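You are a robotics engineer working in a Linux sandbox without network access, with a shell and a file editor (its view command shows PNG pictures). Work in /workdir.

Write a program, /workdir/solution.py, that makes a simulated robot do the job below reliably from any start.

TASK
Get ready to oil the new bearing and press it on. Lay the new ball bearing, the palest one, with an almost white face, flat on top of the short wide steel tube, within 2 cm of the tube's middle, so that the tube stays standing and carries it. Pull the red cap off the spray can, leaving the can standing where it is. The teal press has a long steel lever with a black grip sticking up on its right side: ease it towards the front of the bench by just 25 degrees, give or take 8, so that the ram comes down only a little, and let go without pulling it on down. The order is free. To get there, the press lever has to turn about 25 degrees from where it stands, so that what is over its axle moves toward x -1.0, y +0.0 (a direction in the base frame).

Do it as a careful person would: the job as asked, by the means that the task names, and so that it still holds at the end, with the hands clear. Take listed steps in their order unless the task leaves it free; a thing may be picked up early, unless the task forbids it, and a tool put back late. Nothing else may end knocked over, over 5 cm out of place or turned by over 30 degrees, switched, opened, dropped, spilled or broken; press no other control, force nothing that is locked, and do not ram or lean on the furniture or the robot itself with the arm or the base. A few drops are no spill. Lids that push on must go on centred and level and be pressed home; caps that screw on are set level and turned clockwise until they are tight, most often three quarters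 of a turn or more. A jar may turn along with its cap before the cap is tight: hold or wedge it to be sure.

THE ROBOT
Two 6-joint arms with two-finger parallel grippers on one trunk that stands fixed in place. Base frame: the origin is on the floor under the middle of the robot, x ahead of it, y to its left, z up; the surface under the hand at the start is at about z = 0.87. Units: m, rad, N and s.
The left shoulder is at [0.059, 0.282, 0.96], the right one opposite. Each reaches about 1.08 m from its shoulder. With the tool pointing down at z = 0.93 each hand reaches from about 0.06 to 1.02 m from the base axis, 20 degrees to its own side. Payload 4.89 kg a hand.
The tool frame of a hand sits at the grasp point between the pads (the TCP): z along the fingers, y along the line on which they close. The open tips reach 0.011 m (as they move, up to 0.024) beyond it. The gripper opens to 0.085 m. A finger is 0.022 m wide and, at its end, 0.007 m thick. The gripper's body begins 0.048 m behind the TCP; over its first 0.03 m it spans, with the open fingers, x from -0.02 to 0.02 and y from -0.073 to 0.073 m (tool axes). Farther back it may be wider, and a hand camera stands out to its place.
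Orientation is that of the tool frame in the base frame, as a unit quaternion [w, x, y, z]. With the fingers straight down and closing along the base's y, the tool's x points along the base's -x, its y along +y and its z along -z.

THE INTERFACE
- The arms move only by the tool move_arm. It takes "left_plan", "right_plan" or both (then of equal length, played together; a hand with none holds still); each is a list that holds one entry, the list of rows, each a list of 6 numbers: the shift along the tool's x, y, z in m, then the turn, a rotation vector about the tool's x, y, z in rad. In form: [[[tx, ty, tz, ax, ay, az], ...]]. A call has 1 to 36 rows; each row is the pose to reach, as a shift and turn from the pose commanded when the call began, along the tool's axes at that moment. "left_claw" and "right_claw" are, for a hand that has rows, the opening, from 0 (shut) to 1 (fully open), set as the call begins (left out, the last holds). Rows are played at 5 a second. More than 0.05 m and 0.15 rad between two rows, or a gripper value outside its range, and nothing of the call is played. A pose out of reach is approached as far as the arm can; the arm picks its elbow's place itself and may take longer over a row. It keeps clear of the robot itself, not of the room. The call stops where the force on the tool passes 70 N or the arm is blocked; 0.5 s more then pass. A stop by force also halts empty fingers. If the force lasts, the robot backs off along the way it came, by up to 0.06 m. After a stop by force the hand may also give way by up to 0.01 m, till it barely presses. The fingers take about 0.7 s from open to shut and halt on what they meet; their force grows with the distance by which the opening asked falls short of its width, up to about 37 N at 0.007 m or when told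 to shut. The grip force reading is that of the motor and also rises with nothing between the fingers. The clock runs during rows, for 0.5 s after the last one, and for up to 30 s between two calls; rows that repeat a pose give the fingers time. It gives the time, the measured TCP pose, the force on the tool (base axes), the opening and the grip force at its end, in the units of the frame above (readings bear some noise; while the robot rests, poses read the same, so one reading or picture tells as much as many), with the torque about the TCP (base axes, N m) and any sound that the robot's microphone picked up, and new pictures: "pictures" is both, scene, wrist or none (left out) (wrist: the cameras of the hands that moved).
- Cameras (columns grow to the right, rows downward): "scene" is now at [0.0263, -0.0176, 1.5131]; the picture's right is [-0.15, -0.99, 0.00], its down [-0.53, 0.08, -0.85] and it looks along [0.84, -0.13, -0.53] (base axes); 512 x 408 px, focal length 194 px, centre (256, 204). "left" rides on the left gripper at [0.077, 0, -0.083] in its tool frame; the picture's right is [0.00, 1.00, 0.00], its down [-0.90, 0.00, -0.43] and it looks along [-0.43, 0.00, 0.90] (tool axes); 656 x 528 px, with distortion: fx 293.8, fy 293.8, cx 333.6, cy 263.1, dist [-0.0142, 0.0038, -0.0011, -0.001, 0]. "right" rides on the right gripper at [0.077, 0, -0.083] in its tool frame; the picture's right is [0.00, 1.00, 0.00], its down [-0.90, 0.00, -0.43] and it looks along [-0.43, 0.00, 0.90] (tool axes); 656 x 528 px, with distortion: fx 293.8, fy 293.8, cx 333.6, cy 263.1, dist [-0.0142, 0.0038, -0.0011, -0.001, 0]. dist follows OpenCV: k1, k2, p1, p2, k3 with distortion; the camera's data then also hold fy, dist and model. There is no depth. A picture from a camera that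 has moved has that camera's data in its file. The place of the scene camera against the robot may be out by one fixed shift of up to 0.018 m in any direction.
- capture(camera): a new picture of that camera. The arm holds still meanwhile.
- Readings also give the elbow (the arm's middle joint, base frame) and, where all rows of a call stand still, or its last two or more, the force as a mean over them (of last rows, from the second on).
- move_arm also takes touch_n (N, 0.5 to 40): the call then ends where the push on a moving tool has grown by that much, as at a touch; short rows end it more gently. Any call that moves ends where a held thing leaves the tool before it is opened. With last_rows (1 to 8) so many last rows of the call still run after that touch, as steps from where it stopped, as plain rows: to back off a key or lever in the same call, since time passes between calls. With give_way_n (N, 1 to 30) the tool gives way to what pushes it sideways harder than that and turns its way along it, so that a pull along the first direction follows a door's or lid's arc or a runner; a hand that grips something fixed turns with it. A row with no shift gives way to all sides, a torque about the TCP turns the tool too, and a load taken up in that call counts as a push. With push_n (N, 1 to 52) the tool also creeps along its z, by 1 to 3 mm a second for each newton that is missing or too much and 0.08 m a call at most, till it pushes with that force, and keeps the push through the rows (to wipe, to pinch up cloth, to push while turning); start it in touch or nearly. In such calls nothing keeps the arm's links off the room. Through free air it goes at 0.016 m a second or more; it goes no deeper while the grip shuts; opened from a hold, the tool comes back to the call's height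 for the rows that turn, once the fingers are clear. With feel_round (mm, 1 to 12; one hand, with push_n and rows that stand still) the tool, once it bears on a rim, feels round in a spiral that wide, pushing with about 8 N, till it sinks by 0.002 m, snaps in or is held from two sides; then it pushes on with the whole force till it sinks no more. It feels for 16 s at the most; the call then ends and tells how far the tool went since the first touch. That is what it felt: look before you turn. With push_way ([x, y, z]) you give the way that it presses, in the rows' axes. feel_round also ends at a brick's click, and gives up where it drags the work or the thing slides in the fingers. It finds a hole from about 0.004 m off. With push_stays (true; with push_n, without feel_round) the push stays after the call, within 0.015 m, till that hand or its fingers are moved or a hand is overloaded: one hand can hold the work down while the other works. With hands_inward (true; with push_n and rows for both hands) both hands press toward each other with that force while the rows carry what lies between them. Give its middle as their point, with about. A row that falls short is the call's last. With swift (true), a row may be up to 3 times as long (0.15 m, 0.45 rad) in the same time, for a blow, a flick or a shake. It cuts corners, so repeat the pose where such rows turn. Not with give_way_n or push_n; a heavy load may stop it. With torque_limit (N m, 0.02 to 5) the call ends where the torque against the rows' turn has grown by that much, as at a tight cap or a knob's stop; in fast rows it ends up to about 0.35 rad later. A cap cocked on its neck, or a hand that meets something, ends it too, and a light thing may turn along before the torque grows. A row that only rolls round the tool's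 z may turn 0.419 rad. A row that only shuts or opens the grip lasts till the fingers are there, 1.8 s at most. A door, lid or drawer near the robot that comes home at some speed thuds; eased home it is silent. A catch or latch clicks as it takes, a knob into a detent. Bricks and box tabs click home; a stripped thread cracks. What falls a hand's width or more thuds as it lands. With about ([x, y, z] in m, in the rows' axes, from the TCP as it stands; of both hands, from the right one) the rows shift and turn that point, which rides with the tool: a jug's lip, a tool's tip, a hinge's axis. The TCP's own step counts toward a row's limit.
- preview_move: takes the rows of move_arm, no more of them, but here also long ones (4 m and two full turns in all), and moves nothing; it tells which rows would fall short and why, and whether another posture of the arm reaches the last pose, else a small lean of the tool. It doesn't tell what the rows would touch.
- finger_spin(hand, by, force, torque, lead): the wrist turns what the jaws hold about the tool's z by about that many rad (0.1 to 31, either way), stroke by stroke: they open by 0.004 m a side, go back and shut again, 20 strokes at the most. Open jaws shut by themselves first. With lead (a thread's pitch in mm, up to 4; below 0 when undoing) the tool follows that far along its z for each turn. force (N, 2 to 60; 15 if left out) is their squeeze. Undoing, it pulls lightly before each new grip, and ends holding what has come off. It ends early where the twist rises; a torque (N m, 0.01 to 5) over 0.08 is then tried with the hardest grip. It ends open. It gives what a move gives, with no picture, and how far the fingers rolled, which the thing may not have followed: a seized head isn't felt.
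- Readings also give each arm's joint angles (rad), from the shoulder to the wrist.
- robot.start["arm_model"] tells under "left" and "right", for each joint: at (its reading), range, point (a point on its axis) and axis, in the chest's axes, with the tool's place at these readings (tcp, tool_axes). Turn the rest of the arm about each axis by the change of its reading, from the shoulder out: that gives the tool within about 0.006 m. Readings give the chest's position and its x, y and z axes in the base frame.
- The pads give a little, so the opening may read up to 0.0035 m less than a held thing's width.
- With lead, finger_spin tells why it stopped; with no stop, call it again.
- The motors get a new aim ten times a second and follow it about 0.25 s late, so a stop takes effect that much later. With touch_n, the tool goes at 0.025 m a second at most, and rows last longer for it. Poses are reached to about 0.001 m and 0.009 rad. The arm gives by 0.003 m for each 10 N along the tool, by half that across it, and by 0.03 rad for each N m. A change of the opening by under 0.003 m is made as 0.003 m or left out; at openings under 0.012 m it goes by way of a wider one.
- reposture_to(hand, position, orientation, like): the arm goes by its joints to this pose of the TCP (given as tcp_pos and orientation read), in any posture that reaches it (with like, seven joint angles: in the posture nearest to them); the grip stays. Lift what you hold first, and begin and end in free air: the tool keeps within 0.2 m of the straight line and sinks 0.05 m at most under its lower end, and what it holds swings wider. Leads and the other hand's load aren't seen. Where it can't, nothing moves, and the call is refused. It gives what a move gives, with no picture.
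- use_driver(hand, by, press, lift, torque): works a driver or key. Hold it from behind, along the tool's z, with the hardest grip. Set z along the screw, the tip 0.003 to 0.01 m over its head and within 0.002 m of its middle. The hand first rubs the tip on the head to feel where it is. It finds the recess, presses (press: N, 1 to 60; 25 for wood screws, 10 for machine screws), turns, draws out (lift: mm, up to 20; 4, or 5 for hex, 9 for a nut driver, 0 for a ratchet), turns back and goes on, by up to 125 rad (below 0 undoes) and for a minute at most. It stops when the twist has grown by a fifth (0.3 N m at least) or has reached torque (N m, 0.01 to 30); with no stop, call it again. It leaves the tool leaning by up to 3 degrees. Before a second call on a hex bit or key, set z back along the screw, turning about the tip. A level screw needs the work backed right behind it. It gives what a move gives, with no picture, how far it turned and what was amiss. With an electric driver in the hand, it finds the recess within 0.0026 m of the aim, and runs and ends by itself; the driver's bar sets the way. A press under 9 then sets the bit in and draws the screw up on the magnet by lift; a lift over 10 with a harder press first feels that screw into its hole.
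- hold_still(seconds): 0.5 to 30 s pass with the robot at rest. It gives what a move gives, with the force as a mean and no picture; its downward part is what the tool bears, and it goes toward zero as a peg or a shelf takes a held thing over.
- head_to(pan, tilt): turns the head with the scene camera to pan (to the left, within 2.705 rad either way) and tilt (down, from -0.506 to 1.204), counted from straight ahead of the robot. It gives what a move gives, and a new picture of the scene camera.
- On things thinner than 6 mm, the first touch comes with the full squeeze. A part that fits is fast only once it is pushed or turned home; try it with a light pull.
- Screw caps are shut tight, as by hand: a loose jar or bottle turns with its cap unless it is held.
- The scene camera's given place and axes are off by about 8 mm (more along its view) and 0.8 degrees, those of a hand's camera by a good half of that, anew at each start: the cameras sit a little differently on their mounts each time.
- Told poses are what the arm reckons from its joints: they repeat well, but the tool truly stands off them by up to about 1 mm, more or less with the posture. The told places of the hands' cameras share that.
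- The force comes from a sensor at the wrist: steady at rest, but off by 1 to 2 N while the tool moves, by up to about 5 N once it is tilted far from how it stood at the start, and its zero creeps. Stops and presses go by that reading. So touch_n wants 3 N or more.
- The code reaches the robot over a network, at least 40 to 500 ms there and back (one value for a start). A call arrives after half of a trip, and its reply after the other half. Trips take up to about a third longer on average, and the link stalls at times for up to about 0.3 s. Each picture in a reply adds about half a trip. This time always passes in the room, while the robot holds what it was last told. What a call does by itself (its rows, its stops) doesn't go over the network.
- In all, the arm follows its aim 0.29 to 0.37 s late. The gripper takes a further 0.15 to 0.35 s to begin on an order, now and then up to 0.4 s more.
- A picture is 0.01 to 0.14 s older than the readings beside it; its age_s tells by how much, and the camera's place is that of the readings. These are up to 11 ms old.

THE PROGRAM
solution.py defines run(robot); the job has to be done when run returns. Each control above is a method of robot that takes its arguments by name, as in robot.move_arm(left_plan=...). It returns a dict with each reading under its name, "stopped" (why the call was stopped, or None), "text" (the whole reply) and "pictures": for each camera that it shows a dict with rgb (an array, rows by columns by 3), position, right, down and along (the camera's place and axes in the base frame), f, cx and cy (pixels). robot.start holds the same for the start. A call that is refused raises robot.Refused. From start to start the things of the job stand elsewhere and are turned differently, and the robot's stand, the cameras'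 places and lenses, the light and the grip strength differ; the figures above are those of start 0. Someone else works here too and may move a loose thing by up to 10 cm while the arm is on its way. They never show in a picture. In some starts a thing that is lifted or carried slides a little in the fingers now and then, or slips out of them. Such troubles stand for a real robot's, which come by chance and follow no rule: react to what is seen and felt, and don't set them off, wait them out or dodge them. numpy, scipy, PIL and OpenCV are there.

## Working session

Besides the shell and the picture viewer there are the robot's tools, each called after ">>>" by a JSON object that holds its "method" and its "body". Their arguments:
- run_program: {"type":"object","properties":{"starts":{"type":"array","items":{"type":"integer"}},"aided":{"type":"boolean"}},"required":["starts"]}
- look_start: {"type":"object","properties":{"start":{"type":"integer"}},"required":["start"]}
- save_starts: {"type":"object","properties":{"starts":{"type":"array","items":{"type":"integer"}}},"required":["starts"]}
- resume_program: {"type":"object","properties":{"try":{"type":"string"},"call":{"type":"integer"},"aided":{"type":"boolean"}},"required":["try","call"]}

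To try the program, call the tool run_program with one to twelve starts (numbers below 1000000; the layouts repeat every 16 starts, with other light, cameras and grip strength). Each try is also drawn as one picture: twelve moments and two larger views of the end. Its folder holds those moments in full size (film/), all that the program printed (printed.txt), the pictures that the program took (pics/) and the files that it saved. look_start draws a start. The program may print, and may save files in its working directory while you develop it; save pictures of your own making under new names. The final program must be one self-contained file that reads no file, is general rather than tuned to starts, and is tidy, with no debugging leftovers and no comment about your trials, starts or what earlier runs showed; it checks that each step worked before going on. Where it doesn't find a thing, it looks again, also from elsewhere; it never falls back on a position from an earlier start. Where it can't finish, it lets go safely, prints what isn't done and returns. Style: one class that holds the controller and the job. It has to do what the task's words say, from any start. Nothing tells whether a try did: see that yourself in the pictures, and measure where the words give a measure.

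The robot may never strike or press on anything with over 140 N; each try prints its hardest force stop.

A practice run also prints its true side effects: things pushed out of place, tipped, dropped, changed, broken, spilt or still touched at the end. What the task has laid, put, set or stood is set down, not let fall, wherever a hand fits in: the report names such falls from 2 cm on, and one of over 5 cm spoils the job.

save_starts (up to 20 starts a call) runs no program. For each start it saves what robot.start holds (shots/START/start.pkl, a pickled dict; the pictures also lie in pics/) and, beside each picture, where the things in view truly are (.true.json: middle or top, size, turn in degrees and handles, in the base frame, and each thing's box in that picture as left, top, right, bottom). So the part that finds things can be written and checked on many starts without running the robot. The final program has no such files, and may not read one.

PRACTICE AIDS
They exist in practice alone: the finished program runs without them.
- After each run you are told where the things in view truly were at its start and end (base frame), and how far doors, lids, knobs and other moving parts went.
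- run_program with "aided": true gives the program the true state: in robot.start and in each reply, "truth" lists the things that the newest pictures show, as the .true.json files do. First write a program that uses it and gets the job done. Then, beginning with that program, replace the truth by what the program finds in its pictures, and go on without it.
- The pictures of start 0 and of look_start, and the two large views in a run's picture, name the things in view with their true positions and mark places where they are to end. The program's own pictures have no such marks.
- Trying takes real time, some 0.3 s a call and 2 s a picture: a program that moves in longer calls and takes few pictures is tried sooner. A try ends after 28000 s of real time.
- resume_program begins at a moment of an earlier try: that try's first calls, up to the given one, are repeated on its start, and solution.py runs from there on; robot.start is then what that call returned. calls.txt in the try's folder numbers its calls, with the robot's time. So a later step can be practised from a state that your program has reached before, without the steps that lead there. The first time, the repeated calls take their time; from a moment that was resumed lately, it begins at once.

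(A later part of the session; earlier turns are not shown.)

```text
truly, parts that move: press lever turns from 0 (shut) to 190 (open) degrees: 0 at the start, 0 to 0 on the way, 0 at the end; press ram slides from 0 (shut) to 112 (open) mm: 0 at the start, 0 to 0 on the way, 0 at the end; inner ring turns from 0 (shut) to 360 (open) degrees: 0 at the start, 0 to 0 on the way, 0 at the end; inner ring turns from 0 (shut) to 360 (open) degrees: 0 at the start, 0 to 0 on the way, 0 at the end; inner ring turns from 0 (shut) to 360 (open) degrees: 0 at the start, 0 to 0 on the way, 0 at the end
t2.8 left [0.5755 0.2972 1.1185] err 0.0005 0.006 F [0.2, 0.0, 0.0] M [0.0, 0.01, 0.02] gap 0.0853 0.1 q [0.031, 0.026, 0.0, 1.63, 1.73, 1.684, 0.984] None
t2.8 right [ 0.4601 -0.1258  1.1717] err 0.0002 0.004 F [0.6, 0.1, 0.0] M [0.0, 0.07, 0.01] gap 0.0853 0.0 q [0.318, -0.106, 0.0, 1.632, 1.635, 1.484, -0.639] None
t8.0 left [0.5756 0.4231 1.1186] err 0.0002 0.01 F [0.0, -0.2, 0.0] M [0.04, 0.01, 0.02] gap 0.0853 0.0 q [-0.335, -0.033, 0.0, 1.682, 1.696, 1.433, -1.295] None
t8.0 right [0.4603 0.0461 1.172 ] err 0.0005 0.007 F [0.3, 0.1, 0.0] M [-0.01, 0.05, 0.01] gap 0.0853 0.0 q [0.698, 0.286, 0.0, 1.169, 1.443, 1.714, 1.663] None
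t12.0 left [0.6777 0.3596 1.1229] err 0.001 0.008 F [-0.2, -0.6, -0.7] M [0.05, -0.01, 0.01] gap 0.0853 0.0 q [-0.103, 0.541, 0.0, 0.874, 1.03, 1.614, -0.091] None
t12.0 right [ 0.5803 -0.0403  1.1828] err 0.001 0.004 F [0.6, 0.1, 0.6] M [0.0, 0.01, -0.02] gap 0.0853 0.1 q [0.367, 0.611, 0.0, 0.609, 0.862, 1.431, 0.342] None
t15.4 left [0.587  0.3695 1.0304] err 0.0006 0.006 F [-0.2, 0.2, -0.2] M [-0.05, -0.02, -0.01] gap 0.0853 0.0 q [-0.162, 0.084, 0.0, 1.773, 1.859, 1.566, -0.162] None
t15.4 right [ 0.3606 -0.0404  1.2515] err 0.0017 0.008 F [0.2, 0.2, 0.1] M [-0.02, 0.01, 0.0] gap 0.0853 0.1 q [0.618, -0.024, 0.0, 1.312, 1.283, 1.567, 0.62] None
t19.7 left [0.5871 0.3706 0.9398] err 0.0006 0.004 F [-0.4, 0.1, -0.2] M [0.0, -0.06, 0.02] gap 0.0853 0.1 q [-0.161, 0.173, 0.0, 1.923, 2.096, 1.574, -0.161] None
t19.7 right [ 0.2686 -0.0297  1.1298] err 0.0007 0.006 F [0.7, 0.4, 0.4] M [-0.05, 0.1, 0.0] gap 0.0853 0.0 q [0.775, -0.166, 0.0, 1.756, 1.59, 1.576, -0.447] None
t23.9 left [0.5002 0.3503 1.1998] err 0.0004 0.005 F [0.1, -0.2, -0.5] M [0.05, 0.0, 0.02] gap 0.0853 0.1 q [-0.15, -0.147, 0.0, 1.559, 1.41, 1.567, -0.15] None
t23.9 right [ 0.4376 -0.0001  1.0991] err 0.001 0.005 F [0.5, 0.1, 0.3] M [-0.02, 0.07, 0.01] gap 0.0853 0.1 q [0.597, 0.138, 0.0, 1.534, 1.672, 1.567, 0.595] None
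t27.6 right [ 0.5002 -0.2992  1.3009] err 0.0012 0.004 F [-0.4, 0.6, -0.6] M [-0.08, -0.03, -0.03] gap 0.0853 0.1 q [-0.038, -0.361, 0.0, 1.663, 1.824, 1.555, -0.033] None
t30.4 right [ 0.6163 -0.3661  1.5072] err 0.0005 0.006 F [0.0, 0.3, -0.5] M [-0.04, 0.08, 0.0] gap 0.0853 0.0 q [-0.077, -0.199, 0.0, 1.484, 2.536, 1.728, 0.058] None
t33.4 right [ 0.6165 -0.4902  1.5084] err 0.0008 0.008 F [0.1, 0.1, -0.5] M [-0.01, 0.07, 0.02] gap 0.0853 0.0 q [-0.747, -0.222, 0.0, 1.477, 2.295, 0.649, -0.447] None

start 22: the program ran to its end; ended at 31 s after 23 calls; force stops 0; side effects: none; picture: runs/005_start22/film.png
truly, at the start (base frame, m): new bearing middle [0.637, 0.37, 0.882], turned -120.0 degrees; wide drift tube middle [0.468, -0.143, 0.89], turned -27.0 degrees; penetrating oil can middle [0.475, 0.064, 0.951], turned -29.0 degrees; press lever middle [0.925, -0.428, 1.402], turned to 0.0 degrees (shut 0.0, open 190.0); lid middle [0.475, 0.064, 1.023], turned -29.0 degrees; press ram middle [0.83, -0.37, 1.325], slid to 0.0 (shut 0.0, open 0.112); narrow drift tube middle [0.63, -0.2, 0.9], turned -90.0 degrees; safety goggles middle [0.371, -0.324, 0.907], turned -78.0 degrees; long bolt middle [0.658, 0.244, 0.884], turned 131.0 degrees; grub screw middle [0.635, 0.211, 0.879], turned 131.0 degrees; inner ring middle [0.637, 0.37, 0.882], turned to 0.0 degrees (shut 0.0, open 360.0); pulley screw middle [0.664, 0.201, 0.885], turned -90.0 degrees; long bolt middle [0.665, 0.233, 0.882], turned 13.0 degrees; rubber foot middle [0.635, 0.179, 0.882], turned -90.0 degrees; belt pulley middle [0.664, 0.201, 0.884], turned -90.0 degrees; long bolt middle [0.685, 0.249, 0.884], turned -3.0 degrees
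truly, at the end (base frame, m): new bearing middle [0.637, 0.37, 0.882], turned -120.0 degrees; wide drift tube middle [0.468, -0.143, 0.89], turned -27.0 degrees; penetrating oil can middle [0.475, 0.064, 0.951], turned -29.0 degrees; press lever middle [0.925, -0.428, 1.402], turned to 0.0 degrees (shut 0.0, open 190.0); press ram middle [0.83, -0.37, 1.325], slid to 0.0 (shut 0.0, open 0.112); lid middle [0.475, 0.064, 1.023], turned -29.0 degrees; inner ring middle [0.637, 0.37, 0.882], turned to 0.0 degrees (shut 0.0, open 360.0); long bolt middle [0.658, 0.244, 0.884], turned 131.0 degrees; grub screw middle [0.635, 0.211, 0.879], turned 131.0 degrees; long bolt middle [0.665, 0.233, 0.882], turned 13.0 degrees; long bolt middle [0.685, 0.249, 0.884], turned -3.0 degrees; pulley screw middle [0.664, 0.201, 0.885], turned -90.0 degrees; long bolt middle [0.666, 0.224, 0.88], turned 147.0 degrees; old bearing middle [0.688, 0.457, 0.882], turned -70.0 degrees; rubber foot middle [0.635, 0.179, 0.882], turned -90.0 degrees; belt pulley middle [0.664, 0.201, 0.884], turned -90.0 degrees
truly, parts that move: press lever turns from 0 (shut) to 190 (open) degrees: 0 at the start, 0 to 0 on the way, 0 at the end; press ram slides from 0 (shut) to 112 (open) mm: 0 at the start, 0 to 0 on the way, 0 at the end; inner ring turns from 0 (shut) to 360 (open) degrees: 0 at the start, 0 to 0 on the way, 0 at the end; inner ring turns from 0 (shut) to 360 (open) degrees: 0 at the start, 0 to 0 on the way, 0 at the end; inner ring turns from 0 (shut) to 360 (open) degrees: 0 at the start, 0 to 0 on the way, 0 at the end
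t2.8 left [0.5757 0.2972 1.1182] err 0.0005 0.003 F [-0.6, -0.3, -1.1] M [0.07, -0.09, 0.0] gap 0.0852 0.0 q [0.031, 0.024, 0.0, 1.634, 1.735, 1.682, 0.984] None
t2.8 right [ 0.4591 -0.1255  1.1717] err 0.0009 0.003 F [-0.1, -0.4, -0.6] M [0.06, -0.02, 0.01] gap 0.0852 0.1 q [0.319, -0.11, 0.0, 1.635, 1.639, 1.485, -0.637] None
t7.7 left [0.5754 0.4229 1.119 ] err 0.0007 0.006 F [-0.3, -0.6, -0.4] M [0.08, -0.06, 0.02] gap 0.0852 0.0 q [-0.333, -0.03, 0.0, 1.677, 1.688, 1.436, -1.286] None
t7.7 right [0.4605 0.0454 1.1717] err 0.0006 0.004 F [-0.3, -0.1, -0.6] M [0.02, -0.04, 0.03] gap 0.0852 0.1 q [0.696, 0.286, 0.0, 1.169, 1.442, 1.71, 1.655] None
t11.4 left [0.6774 0.3596 1.1233] err 0.0006 0.008 F [-0.2, -0.6, -0.9] M [0.07, 0.03, -0.01] gap 0.0852 0.1 q [-0.103, 0.538, 0.0, 0.881, 1.037, 1.616, -0.099] None
t11.4 right [ 0.5802 -0.0403  1.1834] err 0.0005 0.003 F [0.0, -0.8, 0.5] M [0.11, -0.02, -0.04] gap 0.0852 0.1 q [0.368, 0.616, 0.0, 0.599, 0.853, 1.435, 0.344] None
t14.5 left [0.6371 0.3696 1.0303] err 0.0005 0.006 F [-0.3, 0.4, -0.9] M [-0.05, -0.04, 0.0] gap 0.0852 0.1 q [-0.148, 0.202, 0.0, 1.639, 1.841, 1.567, -0.145] None
t14.5 right [ 0.3602 -0.0393  1.2498] err 0.0008 0.005 F [0.3, 0.0, -0.3] M [0.01, 0.05, 0.0] gap 0.0852 0.0 q [0.625, -0.028, 0.0, 1.323, 1.299, 1.574, 0.627] None
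t18.4 left [0.6363 0.3702 0.9401] err 0.0007 0.007 F [0.5, -0.5, -0.7] M [0.07, 0.09, 0.01] gap 0.0852 0.1 q [-0.145, 0.283, 0.0, 1.782, 2.063, 1.576, -0.143] None
t18.4 right [0.4747 0.0646 1.1297] err 0.0007 0.006 F [-0.3, 0.3, 0.2] M [-0.05, -0.04, 0.01] gap 0.0852 0.0 q [0.649, 0.316, 0.0, 1.234, 1.546, 1.567, -0.576] None
t22.4 left [0.4999 0.3515 1.1997] err 0.0015 0.009 F [-0.5, -0.3, -0.5] M [0.04, -0.06, 0.0] gap 0.0852 0.1 q [-0.154, -0.148, 0.0, 1.562, 1.412, 1.567, -0.161] None
t22.4 right [ 0.4666 -0.1435  1.1005] err 0.0016 0.005 F [0.4, 0.8, -0.1] M [-0.13, 0.06, 0.0] gap 0.0852 0.1 q [0.321, -0.04, 0.0, 1.717, 1.679, 1.573, 0.325] None
t25.4 right [ 0.5008 -0.3008  1.2996] err 0.0012 0.003 F [-0.6, 1.9, -1.6] M [-0.25, -0.18, -0.12] gap 0.0852 0.0 q [-0.049, -0.363, 0.0, 1.67, 1.829, 1.545, -0.038] None
t28.0 right [ 0.6664 -0.365   1.5077] err 0.0008 0.003 F [-1.8, 3.0, -2.4] M [-0.25, -0.39, -0.31] gap 0.0852 0.0 q [-0.061, -0.08, 0.0, 1.384, 2.557, 1.745, 0.058] None
t30.7 right [ 0.6661 -0.491   1.5073] err 0.0009 0.003 F [-1.5, 2.4, -3.3] M [-0.03, -0.5, -0.34] gap 0.0852 0.1 q [-0.66, -0.099, 0.0, 1.382, 2.365, 0.726, -0.375] None

start 23: the program ran to its end; ended at 28 s after 23 calls; force stops 0; side effects: none; picture: runs/005_start23/film.png
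truly, at the start (base frame, m): new bearing middle [0.587, 0.37, 0.882], turned -120.0 degrees; wide drift tube middle [0.255, -0.097, 0.89], turned 138.0 degrees; penetrating oil can middle [0.437, -0.063, 0.951], turned 15.0 degrees; press lever middle [0.875, -0.428, 1.402], turned to 0.0 degrees (shut 0.0, open 190.0); press ram middle [0.78, -0.37, 1.325], slid to 0.0 (shut 0.0, open 0.112); lid middle [0.437, -0.063, 1.023], turned 15.0 degrees; narrow drift tube middle [0.58, -0.2, 0.9], turned -90.0 degrees; long bolt middle [0.608, 0.244, 0.884], turned 131.0 degrees; pulley screw middle [0.614, 0.201, 0.885], turned -90.0 degrees; grub screw middle [0.585, 0.211, 0.879], turned 131.0 degrees; long bolt middle [0.615, 0.233, 0.882], turned 13.0 degrees; inner ring middle [0.587, 0.37, 0.882], turned to 0.0 degrees (shut 0.0, open 360.0); long bolt middle [0.635, 0.249, 0.884], turned -3.0 degrees; belt pulley middle [0.614, 0.201, 0.884], turned -90.0 degrees; rubber foot middle [0.585, 0.179, 0.882], turned -90.0 degrees; long bolt middle [0.616, 0.224, 0.88], turned 147.0 degrees
truly, at the end (base frame, m): new bearing middle [0.587, 0.37, 0.882], turned -120.0 degrees; wide drift tube middle [0.255, -0.097, 0.89], turned 138.0 degrees; penetrating oil can middle [0.437, -0.063, 0.951], turned 15.0 degrees; press lever middle [0.875, -0.428, 1.402], turned to 0.0 degrees (shut 0.0, open 190.0); press ram middle [0.78, -0.37, 1.325], slid to 0.0 (shut 0.0, open 0.112); inner ring middle [0.587, 0.37, 0.882], turned to 0.0 degrees (shut 0.0, open 360.0); long bolt middle [0.608, 0.244, 0.884], turned 131.0 degrees; long bolt middle [0.635, 0.249, 0.884], turned -3.0 degrees; long bolt middle [0.615, 0.233, 0.882], turned 13.0 degrees; grub screw middle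 [0.585, 0.211, 0.879], turned 131.0 degrees; old bearing middle [0.638, 0.457, 0.882], turned -70.0 degrees; pulley screw middle [0.614, 0.201, 0.885], turned -90.0 degrees; long bolt middle [0.616, 0.224, 0.88], turned 147.0 degrees; motor end shield middle [0.651, 0.502, 0.916], turned -49.0 degrees; belt pulley middle [0.614, 0.201, 0.884], turned -90.0 degrees; short screw middle [0.631, 0.214, 0.881], turned 75.0 degrees
truly, parts that move: press lever turns from 0 (shut) to 190 (open) degrees: 0 at the start, 0 to 0 on the way, 0 at the end; press ram slides from 0 (shut) to 112 (open) mm: 0 at the start, 0 to 0 on the way, 0 at the end; inner ring turns from 0 (shut) to 360 (open) degrees: 0 at the start, 0 to 0 on the way, 0 at the end; inner ring turns from 0 (shut) to 360 (open) degrees: 0 at the start, 0 to 0 on the way, 0 at the end; inner ring turns from 0 (shut) to 360 (open) degrees: 0 at the start, 0 to 0 on the way, 0 at the end
t2.7 left [0.5754 0.2972 1.1188] err 0.0006 0.003 F [-0.6, -1.7, -0.7] M [0.25, -0.07, 0.02] gap 0.0852 0.1 q [0.031, 0.024, 0.0, 1.634, 1.735, 1.686, 0.986] None
t2.7 right [ 0.46   -0.1255  1.172 ] err 0.0003 0.003 F [-0.1, -0.4, 0.1] M [0.04, -0.02, 0.0] gap 0.0852 0.1 q [0.318, -0.108, 0.0, 1.632, 1.635, 1.485, -0.639] None
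t7.1 left [0.5755 0.4228 1.1186] err 0.0005 0.004 F [-0.5, -1.2, 0.2] M [0.18, -0.07, 0.03] gap 0.0852 0.1 q [-0.333, -0.03, 0.0, 1.679, 1.689, 1.436, -1.292] None
t7.1 right [0.4598 0.0457 1.1717] err 0.0002 0.004 F [-0.3, -0.5, 0.2] M [0.09, -0.03, 0.02] gap 0.0852 0.0 q [0.698, 0.283, 0.0, 1.175, 1.449, 1.714, 1.658] None
t10.3 left [0.678  0.3608 1.1228] err 0.0014 0.008 F [-1.7, 0.8, -0.1] M [-0.11, -0.19, 0.05] gap 0.0852 0.1 q [-0.106, 0.545, 0.0, 0.871, 1.026, 1.611, -0.101] None
t10.3 right [ 0.5802 -0.0404  1.1833] err 0.0006 0.008 F [1.6, 0.4, -0.5] M [-0.08, 0.23, 0.05] gap 0.0852 0.0 q [0.367, 0.613, 0.0, 0.606, 0.859, 1.429, 0.346] None
t12.9 left [0.5867 0.3688 1.0302] err 0.0013 0.005 F [-0.7, -0.1, 0.3] M [0.03, -0.09, 0.0] gap 0.0852 0.1 q [-0.157, 0.086, 0.0, 1.772, 1.857, 1.574, -0.155] None
t12.9 right [ 0.36   -0.0409  1.2502] err 0.0009 0.005 F [0.4, 0.1, -0.1] M [-0.01, 0.05, -0.01] gap 0.0852 0.1 q [0.621, -0.026, 0.0, 1.318, 1.288, 1.571, 0.621] None
t16.4 left [0.5877 0.37   0.9398] err 0.0007 0.007 F [-0.5, -0.8, 0.9] M [0.11, -0.06, 0.02] gap 0.0852 0.0 q [-0.161, 0.173, 0.0, 1.927, 2.105, 1.573, -0.159] None
t16.4 right [ 0.4376 -0.0626  1.1302] err 0.0007 0.009 F [-0.4, 0.0, -0.2] M [0.0, -0.05, 0.01] gap 0.0852 0.1 q [0.499, 0.026, 0.0, 1.578, 1.602, 1.576, -0.731] None
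t19.8 left [0.5006 0.3517 1.2007] err 0.0019 0.007 F [-0.5, -1.1, -0.1] M [0.16, -0.05, 0.01] gap 0.0852 0.0 q [-0.155, -0.148, 0.0, 1.559, 1.412, 1.566, -0.152] None
t19.8 right [ 0.2549 -0.0962  1.1   ] err 0.0008 0.009 F [0.5, 0.1, -0.2] M [-0.01, 0.06, 0.01] gap 0.0852 0.1 q [0.668, -0.332, 0.0, 1.953, 1.625, 1.573, 0.675] None
t23.0 right [ 0.5015 -0.2991  1.2988] err 0.0021 0.005 F [-1.9, -0.9, 0.4] M [0.12, -0.2, 0.04] gap 0.0852 0.2 q [-0.044, -0.361, 0.0, 1.67, 1.831, 1.545, -0.042] None
t25.5 right [ 0.6165 -0.366   1.5078] err 0.0003 0.005 F [-3.3, -1.1, 3.2] M [0.16, 0.25, 0.16] gap 0.0852 0.0 q [-0.073, -0.197, 0.0, 1.48, 2.534, 1.735, 0.058] None
t27.7 right [ 0.6167 -0.4899  1.5074] err 0.0005 0.005 F [-3.0, -1.5, 2.1] M [-0.01, 0.14, 0.03] gap 0.0852 0.1 q [-0.745, -0.222, 0.0, 1.478, 2.295, 0.651, -0.443] None

start 24: the program ran to its end; ended at 30 s after 23 calls; force stops 0; side effects: none; picture: runs/005_start24/film.png
truly, at the start (base frame, m): new bearing middle [0.587, 0.42, 0.882], turned -120.0 degrees; wide drift tube middle [0.47, -0.042, 0.89], turned 92.0 degrees; penetrating oil can middle [0.374, -0.033, 0.951], turned 32.0 degrees; press lever middle [0.875, -0.378, 1.402], turned to 0.0 degrees (shut 0.0, open 190.0); press ram middle [0.78, -0.32, 1.325], slid to 0.0 (shut 0.0, open 0.112); lid middle [0.374, -0.033, 1.023], turned 32.0 degrees; pulley screw middle [0.614, 0.251, 0.885], turned -90.0 degrees; long bolt middle [0.608, 0.294, 0.884], turned 131.0 degrees; rubber foot middle [0.585, 0.229, 0.882], turned -90.0 degrees; narrow drift tube middle [0.58, -0.15, 0.9], turned -90.0 degrees; belt pulley middle [0.614, 0.251, 0.884], turned -90.0 degrees; long bolt middle [0.615, 0.283, 0.882], turned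 13.0 degrees; long bolt middle [0.616, 0.274, 0.88], turned 147.0 degrees; long bolt middle [0.635, 0.299, 0.884], turned -3.0 degrees; short driver bit middle [0.647, 0.242, 0.886], turned 61.0 degrees; rubber mallet middle [0.49, -0.37, 0.899], turned -82.0 degrees
truly, at the end (base frame, m): new bearing middle [0.587, 0.42, 0.882], turned -120.0 degrees; penetrating oil can middle [0.374, -0.033, 0.951], turned 32.0 degrees; press lever middle [0.875, -0.378, 1.402], turned to 0.0 degrees (shut 0.0, open 190.0); press ram middle [0.78, -0.32, 1.325], slid to 0.0 (shut 0.0, open 0.112); inner ring middle [0.587, 0.42, 0.882], turned to 0.0 degrees (shut 0.0, open 360.0); long bolt middle [0.608, 0.294, 0.884], turned 131.0 degrees; grub screw middle [0.585, 0.261, 0.879], turned 131.0 degrees; long bolt middle [0.615, 0.283, 0.882], turned 13.0 degrees; pulley screw middle [0.614, 0.251, 0.885], turned -90.0 degrees; long bolt middle [0.635, 0.299, 0.884], turned -3.0 degrees; long bolt middle [0.616, 0.274, 0.88], turned 147.0 degrees; belt pulley middle [0.614, 0.251, 0.884], turned -90.0 degrees; rubber foot middle [0.585, 0.229, 0.882], turned -90.0 degrees; short screw middle [0.631, 0.264, 0.881], turned 75.0 degrees; short driver bit middle [0.647, 0.242, 0.886], turned 61.0 degrees; drill bit middle [0.669, 0.25, 0.88], turned 27.0 degrees
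truly, parts that move: press lever turns from 0 (shut) to 190 (open) degrees: 0 at the start, 0 to 0 on the way, 0 at the end; press ram slides from 0 (shut) to 112 (open) mm: 0 at the start, 0 to 0 on the way, 0 at the end; inner ring turns from 0 (shut) to 360 (open) degrees: 0 at the start, 0 to 0 on the way, 0 at the end; inner ring turns from 0 (shut) to 360 (open) degrees: 0 at the start, 0 to 0 on the way, 0 at the end; inner ring turns from 0 (shut) to 360 (open) degrees: 0 at the start, 0 to 0 on the way, 0 at the end
t2.8 left [0.5758 0.2972 1.1184] err 0.0004 0.004 F [0.4, 0.7, 0.4] M [-0.11, 0.06, -0.01] gap 0.0852 0.0 q [0.033, 0.024, 0.0, 1.635, 1.738, 1.686, 0.99] None
t2.8 right [ 0.4598 -0.126   1.1723] err 0.0006 0.003 F [0.5, -0.6, 0.1] M [0.1, 0.09, 0.04] gap 0.0852 0.1 q [0.319, -0.11, 0.0, 1.634, 1.637, 1.489, -0.639] None
t7.6 left [0.5756 0.4227 1.1187] err 0.0005 0.004 F [-0.6, -0.2, 0.4] M [0.03, -0.11, 0.02] gap 0.0852 0.1 q [-0.335, -0.028, 0.0, 1.676, 1.684, 1.433, -1.292] None
t7.6 right [0.46   0.046  1.1718] err 0.0003 0.003 F [0.0, -1.1, 0.0] M [0.15, -0.02, 0.02] gap 0.0852 0.1 q [0.696, 0.284, 0.0, 1.169, 1.442, 1.709, 1.656] None
t11.2 left [0.6771 0.3598 1.1224] err 0.0015 0.007 F [-0.2, -0.4, -0.8] M [0.04, 0.0, -0.01] gap 0.0852 0.2 q [-0.103, 0.538, 0.0, 0.881, 1.035, 1.616, -0.094] None
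t11.2 right [ 0.5805 -0.0401  1.1834] err 0.0004 0.007 F [-0.1, 1.6, -0.4] M [-0.22, -0.09, 0.09] gap 0.0852 0.0 q [0.367, 0.616, 0.0, 0.599, 0.853, 1.431, 0.346] None
t14.2 left [0.5874 0.4195 1.0312] err 0.0014 0.003 F [-0.2, -0.4, -0.1] M [0.05, -0.04, 0.0] gap 0.0852 0.2 q [-0.257, 0.08, 0.0, 1.775, 1.854, 1.571, -0.257] None
t14.2 right [ 0.3596 -0.0403  1.2492] err 0.0009 0.006 F [1.0, -0.5, 0.5] M [0.09, 0.13, -0.01] gap 0.0852 0.0 q [0.621, -0.031, 0.0, 1.33, 1.3, 1.571, 0.62] None
t18.1 left [0.5872 0.42   0.9402] err 0.0003 0.003 F [-0.5, 0.0, 0.1] M [-0.01, -0.1, 0.01] gap 0.0852 0.0 q [-0.257, 0.169, 0.0, 1.927, 2.094, 1.571, -0.258] None
t18.1 right [ 0.3742 -0.034   1.1298] err 0.001 0.005 F [0.3, -0.5, 0.6] M [0.08, 0.02, 0.01] gap 0.0852 0.0 q [0.616, -0.028, 0.0, 1.63, 1.6, 1.574, -0.604] None
t21.8 left [0.4985 0.35   1.1992] err 0.0017 0.006 F [-0.1, 0.0, -0.3] M [0.0, -0.02, -0.01] gap 0.0852 0.1 q [-0.148, -0.154, 0.0, 1.569, 1.421, 1.571, -0.148] None
t21.8 right [ 0.4699 -0.0416  1.1002] err 0.0005 0.007 F [0.0, -0.4, 0.4] M [0.07, -0.02, 0.0] gap 0.0852 0.0 q [0.501, 0.119, 0.0, 1.557, 1.679, 1.569, 0.503] None
t25.1 right [ 0.5    -0.2987  1.3008] err 0.0015 0.007 F [0.1, -2.7, 1.0] M [0.36, 0.14, 0.19] gap 0.0852 0.0 q [-0.038, -0.361, 0.0, 1.663, 1.822, 1.555, -0.037] None
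t27.6 right [ 0.6162 -0.3159  1.5078] err 0.0003 0.003 F [-0.4, -5.6, 2.7] M [0.38, 0.39, 0.76] gap 0.0852 0.0 q [0.075, -0.154, 0.0, 1.447, 2.536, 1.873, 0.103] None
t30.1 right [ 0.6164 -0.4405  1.5079] err 0.0004 0.006 F [-1.5, -5.9, 2.6] M [0.25, 0.36, 0.75] gap 0.0852 0.0 q [-0.627, -0.246, 0.0, 1.501, 2.356, 0.761, -0.349] None

start 26: the program ran to its end; ended at 27 s after 23 calls; force stops 0; side effects: none; picture: runs/005_start26/film.png
truly, at the start (base frame, m): new bearing middle [0.587, 0.37, 0.882], turned -120.0 degrees; wide drift tube middle [0.314, -0.036, 0.89], turned 34.0 degrees; penetrating oil can middle [0.361, 0.056, 0.951], turned -173.0 degrees; press lever middle [0.875, -0.428, 1.402], turned to 0.0 degrees (shut 0.0, open 190.0); press ram middle [0.78, -0.37, 1.325], slid to 0.0 (shut 0.0, open 0.112); lid middle [0.361, 0.056, 1.023], turned -173.0 degrees; narrow drift tube middle [0.58, -0.2, 0.9], turned -90.0 degrees; long bolt middle [0.608, 0.244, 0.884], turned 131.0 degrees; pulley screw middle [0.614, 0.201, 0.885], turned -90.0 degrees; grub screw middle [0.585, 0.211, 0.879], turned 131.0 degrees; long bolt middle [0.615, 0.233, 0.882], turned 13.0 degrees; inner ring middle [0.587, 0.37, 0.882], turned to 0.0 degrees (shut 0.0, open 360.0); long bolt middle [0.635, 0.249, 0.884], turned -3.0 degrees; belt pulley middle [0.614, 0.201, 0.884], turned -90.0 degrees; rubber foot middle [0.585, 0.179, 0.882], turned -90.0 degrees; long bolt middle [0.616, 0.224, 0.88], turned 147.0 degrees
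truly, at the end (base frame, m): new bearing middle [0.587, 0.37, 0.882], turned -120.0 degrees; wide drift tube middle [0.314, -0.036, 0.89], turned 34.0 degrees; penetrating oil can middle [0.361, 0.056, 0.951], turned -173.0 degrees; press lever middle [0.875, -0.428, 1.402], turned to 0.0 degrees (shut 0.0, open 190.0); press ram middle [0.78, -0.37, 1.325], slid to 0.0 (shut 0.0, open 0.112); inner ring middle [0.587, 0.37, 0.882], turned to 0.0 degrees (shut 0.0, open 360.0); long bolt middle [0.608, 0.244, 0.884], turned 131.0 degrees; long bolt middle [0.635, 0.249, 0.884], turned -3.0 degrees; long bolt middle [0.615, 0.233, 0.882], turned 13.0 degrees; grub screw middle [0.585, 0.211, 0.879], turned 131.0 degrees; old bearing middle [0.638, 0.457, 0.882], turned -70.0 degrees; pulley screw middle [0.614, 0.201, 0.885], turned -90.0 degrees; long bolt middle [0.616, 0.224, 0.88], turned 147.0 degrees; motor end shield middle [0.651, 0.502, 0.916], turned -49.0 degrees; belt pulley middle [0.614, 0.201, 0.884], turned -90.0 degrees; lid middle [0.361, 0.056, 1.023], turned -173.0 degrees
truly, parts that move: press lever turns from 0 (shut) to 190 (open) degrees: 0 at the start, 0 to 0 on the way, 0 at the end; press ram slides from 0 (shut) to 112 (open) mm: 0 at the start, 0 to 0 on the way, 0 at the end; inner ring turns from 0 (shut) to 360 (open) degrees: 0 at the start, 0 to 0 on the way, 0 at the end; inner ring turns from 0 (shut) to 360 (open) degrees: 0 at the start, 0 to 0 on the way, 0 at the end; inner ring turns from 0 (shut) to 360 (open) degrees: 0 at the start, 0 to 0 on the way, 0 at the end
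t2.6 left [0.5757 0.2967 1.1188] err 0.0003 0.003 F [-0.2, -0.2, 0.4] M [0.03, -0.03, 0.01] gap 0.0853 0.1 q [0.035, 0.026, 0.0, 1.632, 1.735, 1.688, 0.99] None
t2.6 right [ 0.4598 -0.1257  1.1714] err 0.0005 0.002 F [0.5, -0.4, -0.7] M [0.07, 0.06, 0.01] gap 0.0853 0.0 q [0.318, -0.108, 0.0, 1.634, 1.637, 1.485, -0.637] None
t7.0 left [0.5756 0.4236 1.118 ] err 0.0007 0.002 F [-0.4, -0.2, 0.5] M [0.04, -0.06, 0.0] gap 0.0853 0.1 q [-0.337, -0.028, 0.0, 1.677, 1.686, 1.433, -1.295] None
t7.0 right [0.4601 0.0457 1.1714] err 0.0005 0.007 F [1.2, 0.0, -1.0] M [0.0, 0.16, -0.03] gap 0.0853 0.1 q [0.698, 0.286, 0.0, 1.169, 1.44, 1.714, 1.656] None
t10.1 left [0.677  0.3596 1.1234] err 0.0007 0.004 F [-0.7, -0.1, -1.3] M [-0.01, -0.06, -0.02] gap 0.0853 0.0 q [-0.106, 0.538, 0.0, 0.878, 1.031, 1.607, -0.096] None
t10.1 right [ 0.5801 -0.0401  1.1842] err 0.0005 0.01 F [-0.5, 1.2, 0.0] M [-0.13, -0.08, 0.08] gap 0.0853 0.0 q [0.367, 0.609, 0.0, 0.609, 0.862, 1.429, 0.349] None
t12.6 left [0.5876 0.3705 1.0304] err 0.0009 0.006 F [-0.4, -0.1, 0.3] M [0.02, -0.09, -0.02] gap 0.0853 0.1 q [-0.162, 0.089, 0.0, 1.768, 1.854, 1.571, -0.164] None
t12.6 right [ 0.3603 -0.0411  1.2497] err 0.0012 0.006 F [0.4, 0.2, -0.6] M [-0.01, 0.05, -0.01] gap 0.0853 0.0 q [0.621, -0.03, 0.0, 1.325, 1.297, 1.574, 0.62] None
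t15.9 left [0.5875 0.3698 0.94  ] err 0.0005 0.007 F [-0.1, 0.0, 0.0] M [0.01, -0.04, 0.0] gap 0.0853 0.1 q [-0.162, 0.173, 0.0, 1.923, 2.098, 1.569, -0.155] None
t15.9 right [0.3598 0.0558 1.1298] err 0.0012 0.003 F [0.7, -0.3, -0.9] M [0.06, 0.1, 0.02] gap 0.0853 0.0 q [0.768, 0.129, 0.0, 1.466, 1.595, 1.573, -0.452] None
t19.2 left [0.4994 0.3498 1.1996] err 0.0007 0.004 F [-0.4, -0.1, -0.2] M [0.0, -0.07, -0.02] gap 0.0853 0.1 q [-0.147, -0.148, 0.0, 1.562, 1.414, 1.573, -0.15] None
t19.2 right [ 0.3146 -0.0364  1.1003] err 0.0008 0.007 F [0.7, -0.1, -0.3] M [0.03, 0.12, 0.0] gap 0.0853 0.0 q [0.688, -0.119, 0.0, 1.792, 1.676, 1.567, 0.684] None
t22.4 right [ 0.5003 -0.2994  1.3003] err 0.0007 0.006 F [1.0, -1.3, -0.9] M [0.15, 0.09, 0.06] gap 0.0853 0.1 q [-0.04, -0.361, 0.0, 1.667, 1.827, 1.553, -0.04] None
t24.8 right [ 0.616  -0.366   1.5067] err 0.001 0.001 F [1.1, -2.4, -0.5] M [0.11, 0.0, 0.21] gap 0.0853 0.0 q [-0.073, -0.197, 0.0, 1.482, 2.534, 1.737, 0.056] None
t26.9 right [ 0.6164 -0.4902  1.5078] err 0.0002 0.009 F [0.7, -4.3, -1.1] M [0.23, -0.1, 0.52] gap 0.0853 0.0 q [-0.744, -0.223, 0.0, 1.473, 2.283, 0.66, -0.442] None

start 27: the program ran to its end; ended at 29 s after 23 calls; force stops 0; side effects: none; picture: runs/005_start27/film.png
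truly, at the start (base frame, m): new bearing middle [0.587, 0.42, 0.882], turned -120.0 degrees; wide drift tube middle [0.411, -0.083, 0.89], turned -119.0 degrees; penetrating oil can middle [0.343, 0.016, 0.951], turned -121.0 degrees; press lever middle [0.875, -0.378, 1.402], turned to 0.0 degrees (shut 0.0, open 190.0); press ram middle [0.78, -0.32, 1.325], slid to 0.0 (shut 0.0, open 0.112); pulley screw middle [0.614, 0.251, 0.885], turned -90.0 degrees; long bolt middle [0.608, 0.294, 0.884], turned 131.0 degrees; rubber foot middle [0.585, 0.229, 0.882], turned -90.0 degrees; belt pulley middle [0.614, 0.251, 0.884], turned -90.0 degrees; long bolt middle [0.615, 0.283, 0.882], turned 13.0 degrees; narrow drift tube middle [0.58, -0.15, 0.9], turned -90.0 degrees; long bolt middle [0.616, 0.274, 0.88], turned 147.0 degrees; long bolt middle [0.635, 0.299, 0.884], turned -3.0 degrees; short screw middle [0.631, 0.264, 0.881], turned 75.0 degrees; short driver bit middle [0.647, 0.242, 0.886], turned 61.0 degrees; lid middle [0.343, 0.016, 1.023], turned -121.0 degrees
truly, at the end (base frame, m): new bearing middle [0.587, 0.42, 0.882], turned -120.0 degrees; wide drift tube middle [0.411, -0.083, 0.89], turned -119.0 degrees; penetrating oil can middle [0.343, 0.016, 0.951], turned -121.0 degrees; press lever middle [0.875, -0.378, 1.402], turned to 0.0 degrees (shut 0.0, open 190.0); press ram middle [0.78, -0.32, 1.325], slid to 0.0 (shut 0.0, open 0.112); inner ring middle [0.587, 0.42, 0.882], turned to 0.0 degrees (shut 0.0, open 360.0); long bolt middle [0.608, 0.294, 0.884], turned 131.0 degrees; grub screw middle [0.585, 0.261, 0.879], turned 131.0 degrees; long bolt middle [0.615, 0.283, 0.882], turned 13.0 degrees; pulley screw middle [0.614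, 0.251, 0.885], turned -90.0 degrees; long bolt middle [0.635, 0.299, 0.884], turned -3.0 degrees; long bolt middle [0.616, 0.274, 0.88], turned 147.0 degrees; belt pulley middle [0.614, 0.251, 0.884], turned -90.0 degrees; rubber foot middle [0.585, 0.229, 0.882], turned -90.0 degrees; short screw middle [0.631, 0.264, 0.881], turned 75.0 degrees; short driver bit middle [0.647, 0.242, 0.886], turned 61.0 degrees
truly, parts that move: press lever turns from 0 (shut) to 190 (open) degrees: 0 at the start, 0 to 0 on the way, 0 at the end; press ram slides from 0 (shut) to 112 (open) mm: 0 at the start, 0 to 0 on the way, 0 at the end; inner ring turns from 0 (shut) to 360 (open) degrees: 0 at the start, 0 to 0 on the way, 0 at the end; inner ring turns from 0 (shut) to 360 (open) degrees: 0 at the start, 0 to 0 on the way, 0 at the end; inner ring turns from 0 (shut) to 360 (open) degrees: 0 at the start, 0 to 0 on the way, 0 at the end
t2.7 left [0.5762 0.2971 1.1182] err 0.0006 0.004 F [0.3, 0.0, -0.3] M [-0.02, 0.04, 0.02] gap 0.0851 0.0 q [0.031, 0.026, 0.0, 1.63, 1.733, 1.684, 0.986] None
t2.7 right [ 0.4598 -0.1256  1.1721] err 0.0003 0.002 F [0.5, -0.1, 0.5] M [0.02, 0.06, 0.01] gap 0.0851 0.1 q [0.319, -0.108, 0.0, 1.634, 1.637, 1.489, -0.637] None
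t7.4 left [0.576  0.4231 1.1195] err 0.001 0.007 F [-0.1, 0.2, 0.2] M [-0.04, -0.01, 0.0] gap 0.0851 0.0 q [-0.335, -0.03, 0.0, 1.679, 1.691, 1.435, -1.295] None
t7.4 right [0.4604 0.0458 1.1719] err 0.0004 0.005 F [0.3, -0.6, 0.2] M [0.08, 0.03, 0.0] gap 0.0851 0.1 q [0.698, 0.284, 0.0, 1.171, 1.445, 1.716, 1.66] None
t10.8 left [0.6769 0.3599 1.1223] err 0.0016 0.009 F [-0.6, -0.5, -0.1] M [0.06, -0.04, -0.03] gap 0.0851 0.1 q [-0.103, 0.539, 0.0, 0.878, 1.031, 1.616, -0.093] None
t10.8 right [ 0.5798 -0.041   1.1829] err 0.0014 0.006 F [-1.1, 0.7, -1.1] M [-0.07, -0.13, 0.03] gap 0.0851 0.0 q [0.367, 0.607, 0.0, 0.614, 0.864, 1.429, 0.34] None
t13.6 left [0.5868 0.4198 1.03  ] err 0.0003 0.008 F [-0.1, -0.3, 0.0] M [0.04, 0.0, 0.02] gap 0.0851 0.0 q [-0.26, 0.08, 0.0, 1.778, 1.855, 1.564, -0.262] None
t13.6 right [ 0.3604 -0.0393  1.2501] err 0.0008 0.005 F [0.1, -0.3, 0.1] M [0.04, 0.02, 0.0] gap 0.0851 0.1 q [0.623, -0.024, 0.0, 1.316, 1.29, 1.571, 0.627] None
t17.3 left [0.5877 0.42   0.9402] err 0.0007 0.003 F [-0.1, 0.1, -0.2] M [-0.03, -0.01, 0.01] gap 0.0851 0.0 q [-0.257, 0.169, 0.0, 1.929, 2.098, 1.573, -0.257] None
t17.3 right [0.3425 0.016  1.1308] err 0.0009 0.006 F [0.1, -0.2, 0.5] M [0.03, 0.01, 0.0] gap 0.0851 0.1 q [0.733, 0.026, 0.0, 1.576, 1.597, 1.569, -0.49] None
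t20.9 left [0.4994 0.3492 1.1994] err 0.0012 0.003 F [0.2, 0.1, -0.5] M [-0.03, 0.04, 0.01] gap 0.0851 0.1 q [-0.145, -0.148, 0.0, 1.564, 1.415, 1.573, -0.147] None
t20.9 right [ 0.4116 -0.0836  1.0999] err 0.0009 0.004 F [0.0, 0.3, 0.4] M [-0.05, 0.0, 0.0] gap 0.0851 0.0 q [0.485, -0.052, 0.0, 1.731, 1.682, 1.573, 0.489] None
t23.9 right [ 0.5002 -0.2993  1.2998] err 0.0008 0.003 F [1.5, -0.7, 1.4] M [0.06, 0.33, 0.05] gap 0.0851 0.0 q [-0.042, -0.363, 0.0, 1.669, 1.827, 1.55, -0.033] None
t26.3 right [ 0.616  -0.3155  1.5077] err 0.0005 0.007 F [3.0, -2.1, 2.1] M [0.15, 0.43, 0.24] gap 0.0851 0.0 q [0.073, -0.155, 0.0, 1.447, 2.532, 1.866, 0.101] None
t28.7 right [ 0.6157 -0.4399  1.508 ] err 0.0009 0.005 F [2.5, -0.7, 2.9] M [-0.04, 0.53, 0.25] gap 0.0851 0.1 q [-0.625, -0.248, 0.0, 1.501, 2.356, 0.763, -0.356] None

start 29: the program ran to its end; ended at 27 s after 23 calls; force stops 0; side effects: none; picture: runs/005_start29/film.png
truly, at the start (base frame, m): new bearing middle [0.587, 0.37, 0.882], turned -120.0 degrees; wide drift tube middle [0.445, 0.038, 0.89], turned -71.0 degrees; penetrating oil can middle [0.338, -0.078, 0.951], turned -26.0 degrees; press lever middle [0.875, -0.428, 1.402], turned to 0.0 degrees (shut 0.0, open 190.0); press ram middle [0.78, -0.37, 1.325], slid to 0.0 (shut 0.0, open 0.112); lid middle [0.338, -0.078, 1.023], turned -26.0 degrees; narrow drift tube middle [0.58, -0.2, 0.9], turned -90.0 degrees; long bolt middle [0.608, 0.244, 0.884], turned 131.0 degrees; pulley screw middle [0.614, 0.201, 0.885], turned -90.0 degrees; grub screw middle [0.585, 0.211, 0.879], turned 131.0 degrees; long bolt middle [0.615, 0.233, 0.882], turned 13.0 degrees; inner ring middle [0.587, 0.37, 0.882], turned to 0.0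 degrees (shut 0.0, open 360.0); long bolt middle [0.635, 0.249, 0.884], turned -3.0 degrees; belt pulley middle [0.614, 0.201, 0.884], turned -90.0 degrees; rubber foot middle [0.585, 0.179, 0.882], turned -90.0 degrees; long bolt middle [0.616, 0.224, 0.88], turned 147.0 degrees
truly, at the end (base frame, m): new bearing middle [0.587, 0.37, 0.882], turned -120.0 degrees; wide drift tube middle [0.445, 0.038, 0.89], turned -71.0 degrees; penetrating oil can middle [0.338, -0.078, 0.951], turned -26.0 degrees; press lever middle [0.875, -0.428, 1.402], turned to 0.0 degrees (shut 0.0, open 190.0); press ram middle [0.78, -0.37, 1.325], slid to 0.0 (shut 0.0, open 0.112); inner ring middle [0.587, 0.37, 0.882], turned to 0.0 degrees (shut 0.0, open 360.0); long bolt middle [0.608, 0.244, 0.884], turned 131.0 degrees; long bolt middle [0.635, 0.249, 0.884], turned -3.0 degrees; long bolt middle [0.615, 0.233, 0.882], turned 13.0 degrees; grub screw middle [0.585, 0.211, 0.879], turned 131.0 degrees; old bearing middle [0.638, 0.457, 0.882], turned -70.0 degrees; pulley screw middle [0.614, 0.201, 0.885], turned -90.0 degrees; long bolt middle [0.616, 0.224, 0.88], turned 147.0 degrees; motor end shield middle [0.651, 0.502, 0.916], turned -49.0 degrees; belt pulley middle [0.614, 0.201, 0.884], turned -90.0 degrees; short screw middle [0.631, 0.214, 0.881], turned 75.0 degrees
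truly, parts that move: press lever turns from 0 (shut) to 190 (open) degrees: 0 at the start, 0 to 0 on the way, 0 at the end; press ram slides from 0 (shut) to 112 (open) mm: 0 at the start, 0 to 0 on the way, 0 at the end; inner ring turns from 0 (shut) to 360 (open) degrees: 0 at the start, 0 to 0 on the way, 0 at the end; inner ring turns from 0 (shut) to 360 (open) degrees: 0 at the start, 0 to 0 on the way, 0 at the end; inner ring turns from 0 (shut) to 360 (open) degrees: 0 at the start, 0 to 0 on the way, 0 at the end
t2.8 left [0.5761 0.2964 1.1184] err 0.0006 0.001 F [-0.2, -0.3, 0.3] M [0.02, -0.04, 0.01] gap 0.0851 0.1 q [0.035, 0.028, 0.0, 1.632, 1.735, 1.688, 0.988] None
t2.8 right [ 0.4597 -0.1252  1.1719] err 0.0006 0.004 F [0.0, 0.1, 0.2] M [-0.02, -0.01, 0.0] gap 0.0851 0.1 q [0.319, -0.11, 0.0, 1.635, 1.641, 1.487, -0.639] None
t7.1 left [0.5754 0.4238 1.1183] err 0.0007 0.003 F [0.3, -0.6, 0.2] M [0.09, 0.03, 0.0] gap 0.0851 0.1 q [-0.337, -0.03, 0.0, 1.679, 1.689, 1.435, -1.293] None
t7.1 right [0.4604 0.0457 1.1715] err 0.0005 0.005 F [-0.1, -0.1, 0.2] M [0.02, -0.01, 0.01] gap 0.0851 0.0 q [0.696, 0.286, 0.0, 1.168, 1.44, 1.71, 1.66] None
t10.2 left [0.6777 0.3597 1.1235] err 0.0005 0.007 F [0.1, 0.2, 0.6] M [-0.03, 0.0, 0.05] gap 0.0851 0.0 q [-0.105, 0.539, 0.0, 0.876, 1.033, 1.609, -0.101] None
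t10.2 right [ 0.581  -0.0407  1.184 ] err 0.001 0.006 F [0.9, 0.9, 0.2] M [-0.13, 0.14, 0.04] gap 0.0851 0.1 q [0.367, 0.613, 0.0, 0.606, 0.86, 1.431, 0.342] None
t12.8 left [0.5868 0.3696 1.0303] err 0.0005 0.006 F [0.4, 0.1, 0.3] M [-0.03, 0.06, -0.01] gap 0.0851 0.2 q [-0.159, 0.086, 0.0, 1.773, 1.857, 1.573, -0.155] None
t12.8 right [ 0.3597 -0.0404  1.25  ] err 0.0005 0.006 F [0.2, 0.1, 0.1] M [-0.01, 0.03, 0.0] gap 0.0851 0.0 q [0.62, -0.026, 0.0, 1.319, 1.288, 1.567, 0.621] None
t16.1 left [0.5873 0.37   0.9401] err 0.0003 0.006 F [0.0, -0.3, 0.6] M [0.04, 0.0, 0.0] gap 0.0851 0.2 q [-0.161, 0.175, 0.0, 1.922, 2.096, 1.573, -0.154] None
t16.1 right [ 0.3393 -0.0775  1.1301] err 0.0014 0.004 F [0.0, 0.4, 0.2] M [-0.06, 0.02, 0.02] gap 0.0851 0.0 q [0.579, -0.166, 0.0, 1.754, 1.587, 1.574, -0.646] None
t19.4 left [0.4991 0.3506 1.1999] err 0.0011 0.005 F [0.3, 0.2, -0.2] M [-0.04, 0.03, -0.01] gap 0.0851 0.0 q [-0.148, -0.148, 0.0, 1.562, 1.412, 1.573, -0.152] None
t19.4 right [0.4451 0.0376 1.0996] err 0.0006 0.004 F [0.3, 0.0, 0.0] M [-0.01, 0.04, 0.02] gap 0.0851 0.1 q [0.648, 0.222, 0.0, 1.433, 1.653, 1.574, 0.649] None
t22.7 right [ 0.4995 -0.3008  1.3004] err 0.001 0.005 F [-0.5, 0.0, -0.7] M [-0.03, -0.15, -0.01] gap 0.0851 0.2 q [-0.051, -0.37, 0.0, 1.674, 1.833, 1.543, -0.042] None
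t25.2 right [ 0.6158 -0.3653  1.5073] err 0.0009 0.006 F [-0.6, -0.5, -0.3] M [-0.05, -0.15, 0.02] gap 0.0851 0.1 q [-0.075, -0.201, 0.0, 1.487, 2.541, 1.726, 0.051] None
t27.4 right [ 0.6162 -0.49    1.5082] err 0.0007 0.007 F [-0.3, 0.2, -0.7] M [-0.05, -0.23, -0.13] gap 0.0851 0.0 q [-0.744, -0.225, 0.0, 1.48, 2.3, 0.658, -0.435] None

start 30: the program ran to its end; ended at 27 s after 23 calls; force stops 0; side effects: none; picture: runs/005_start30/film.png
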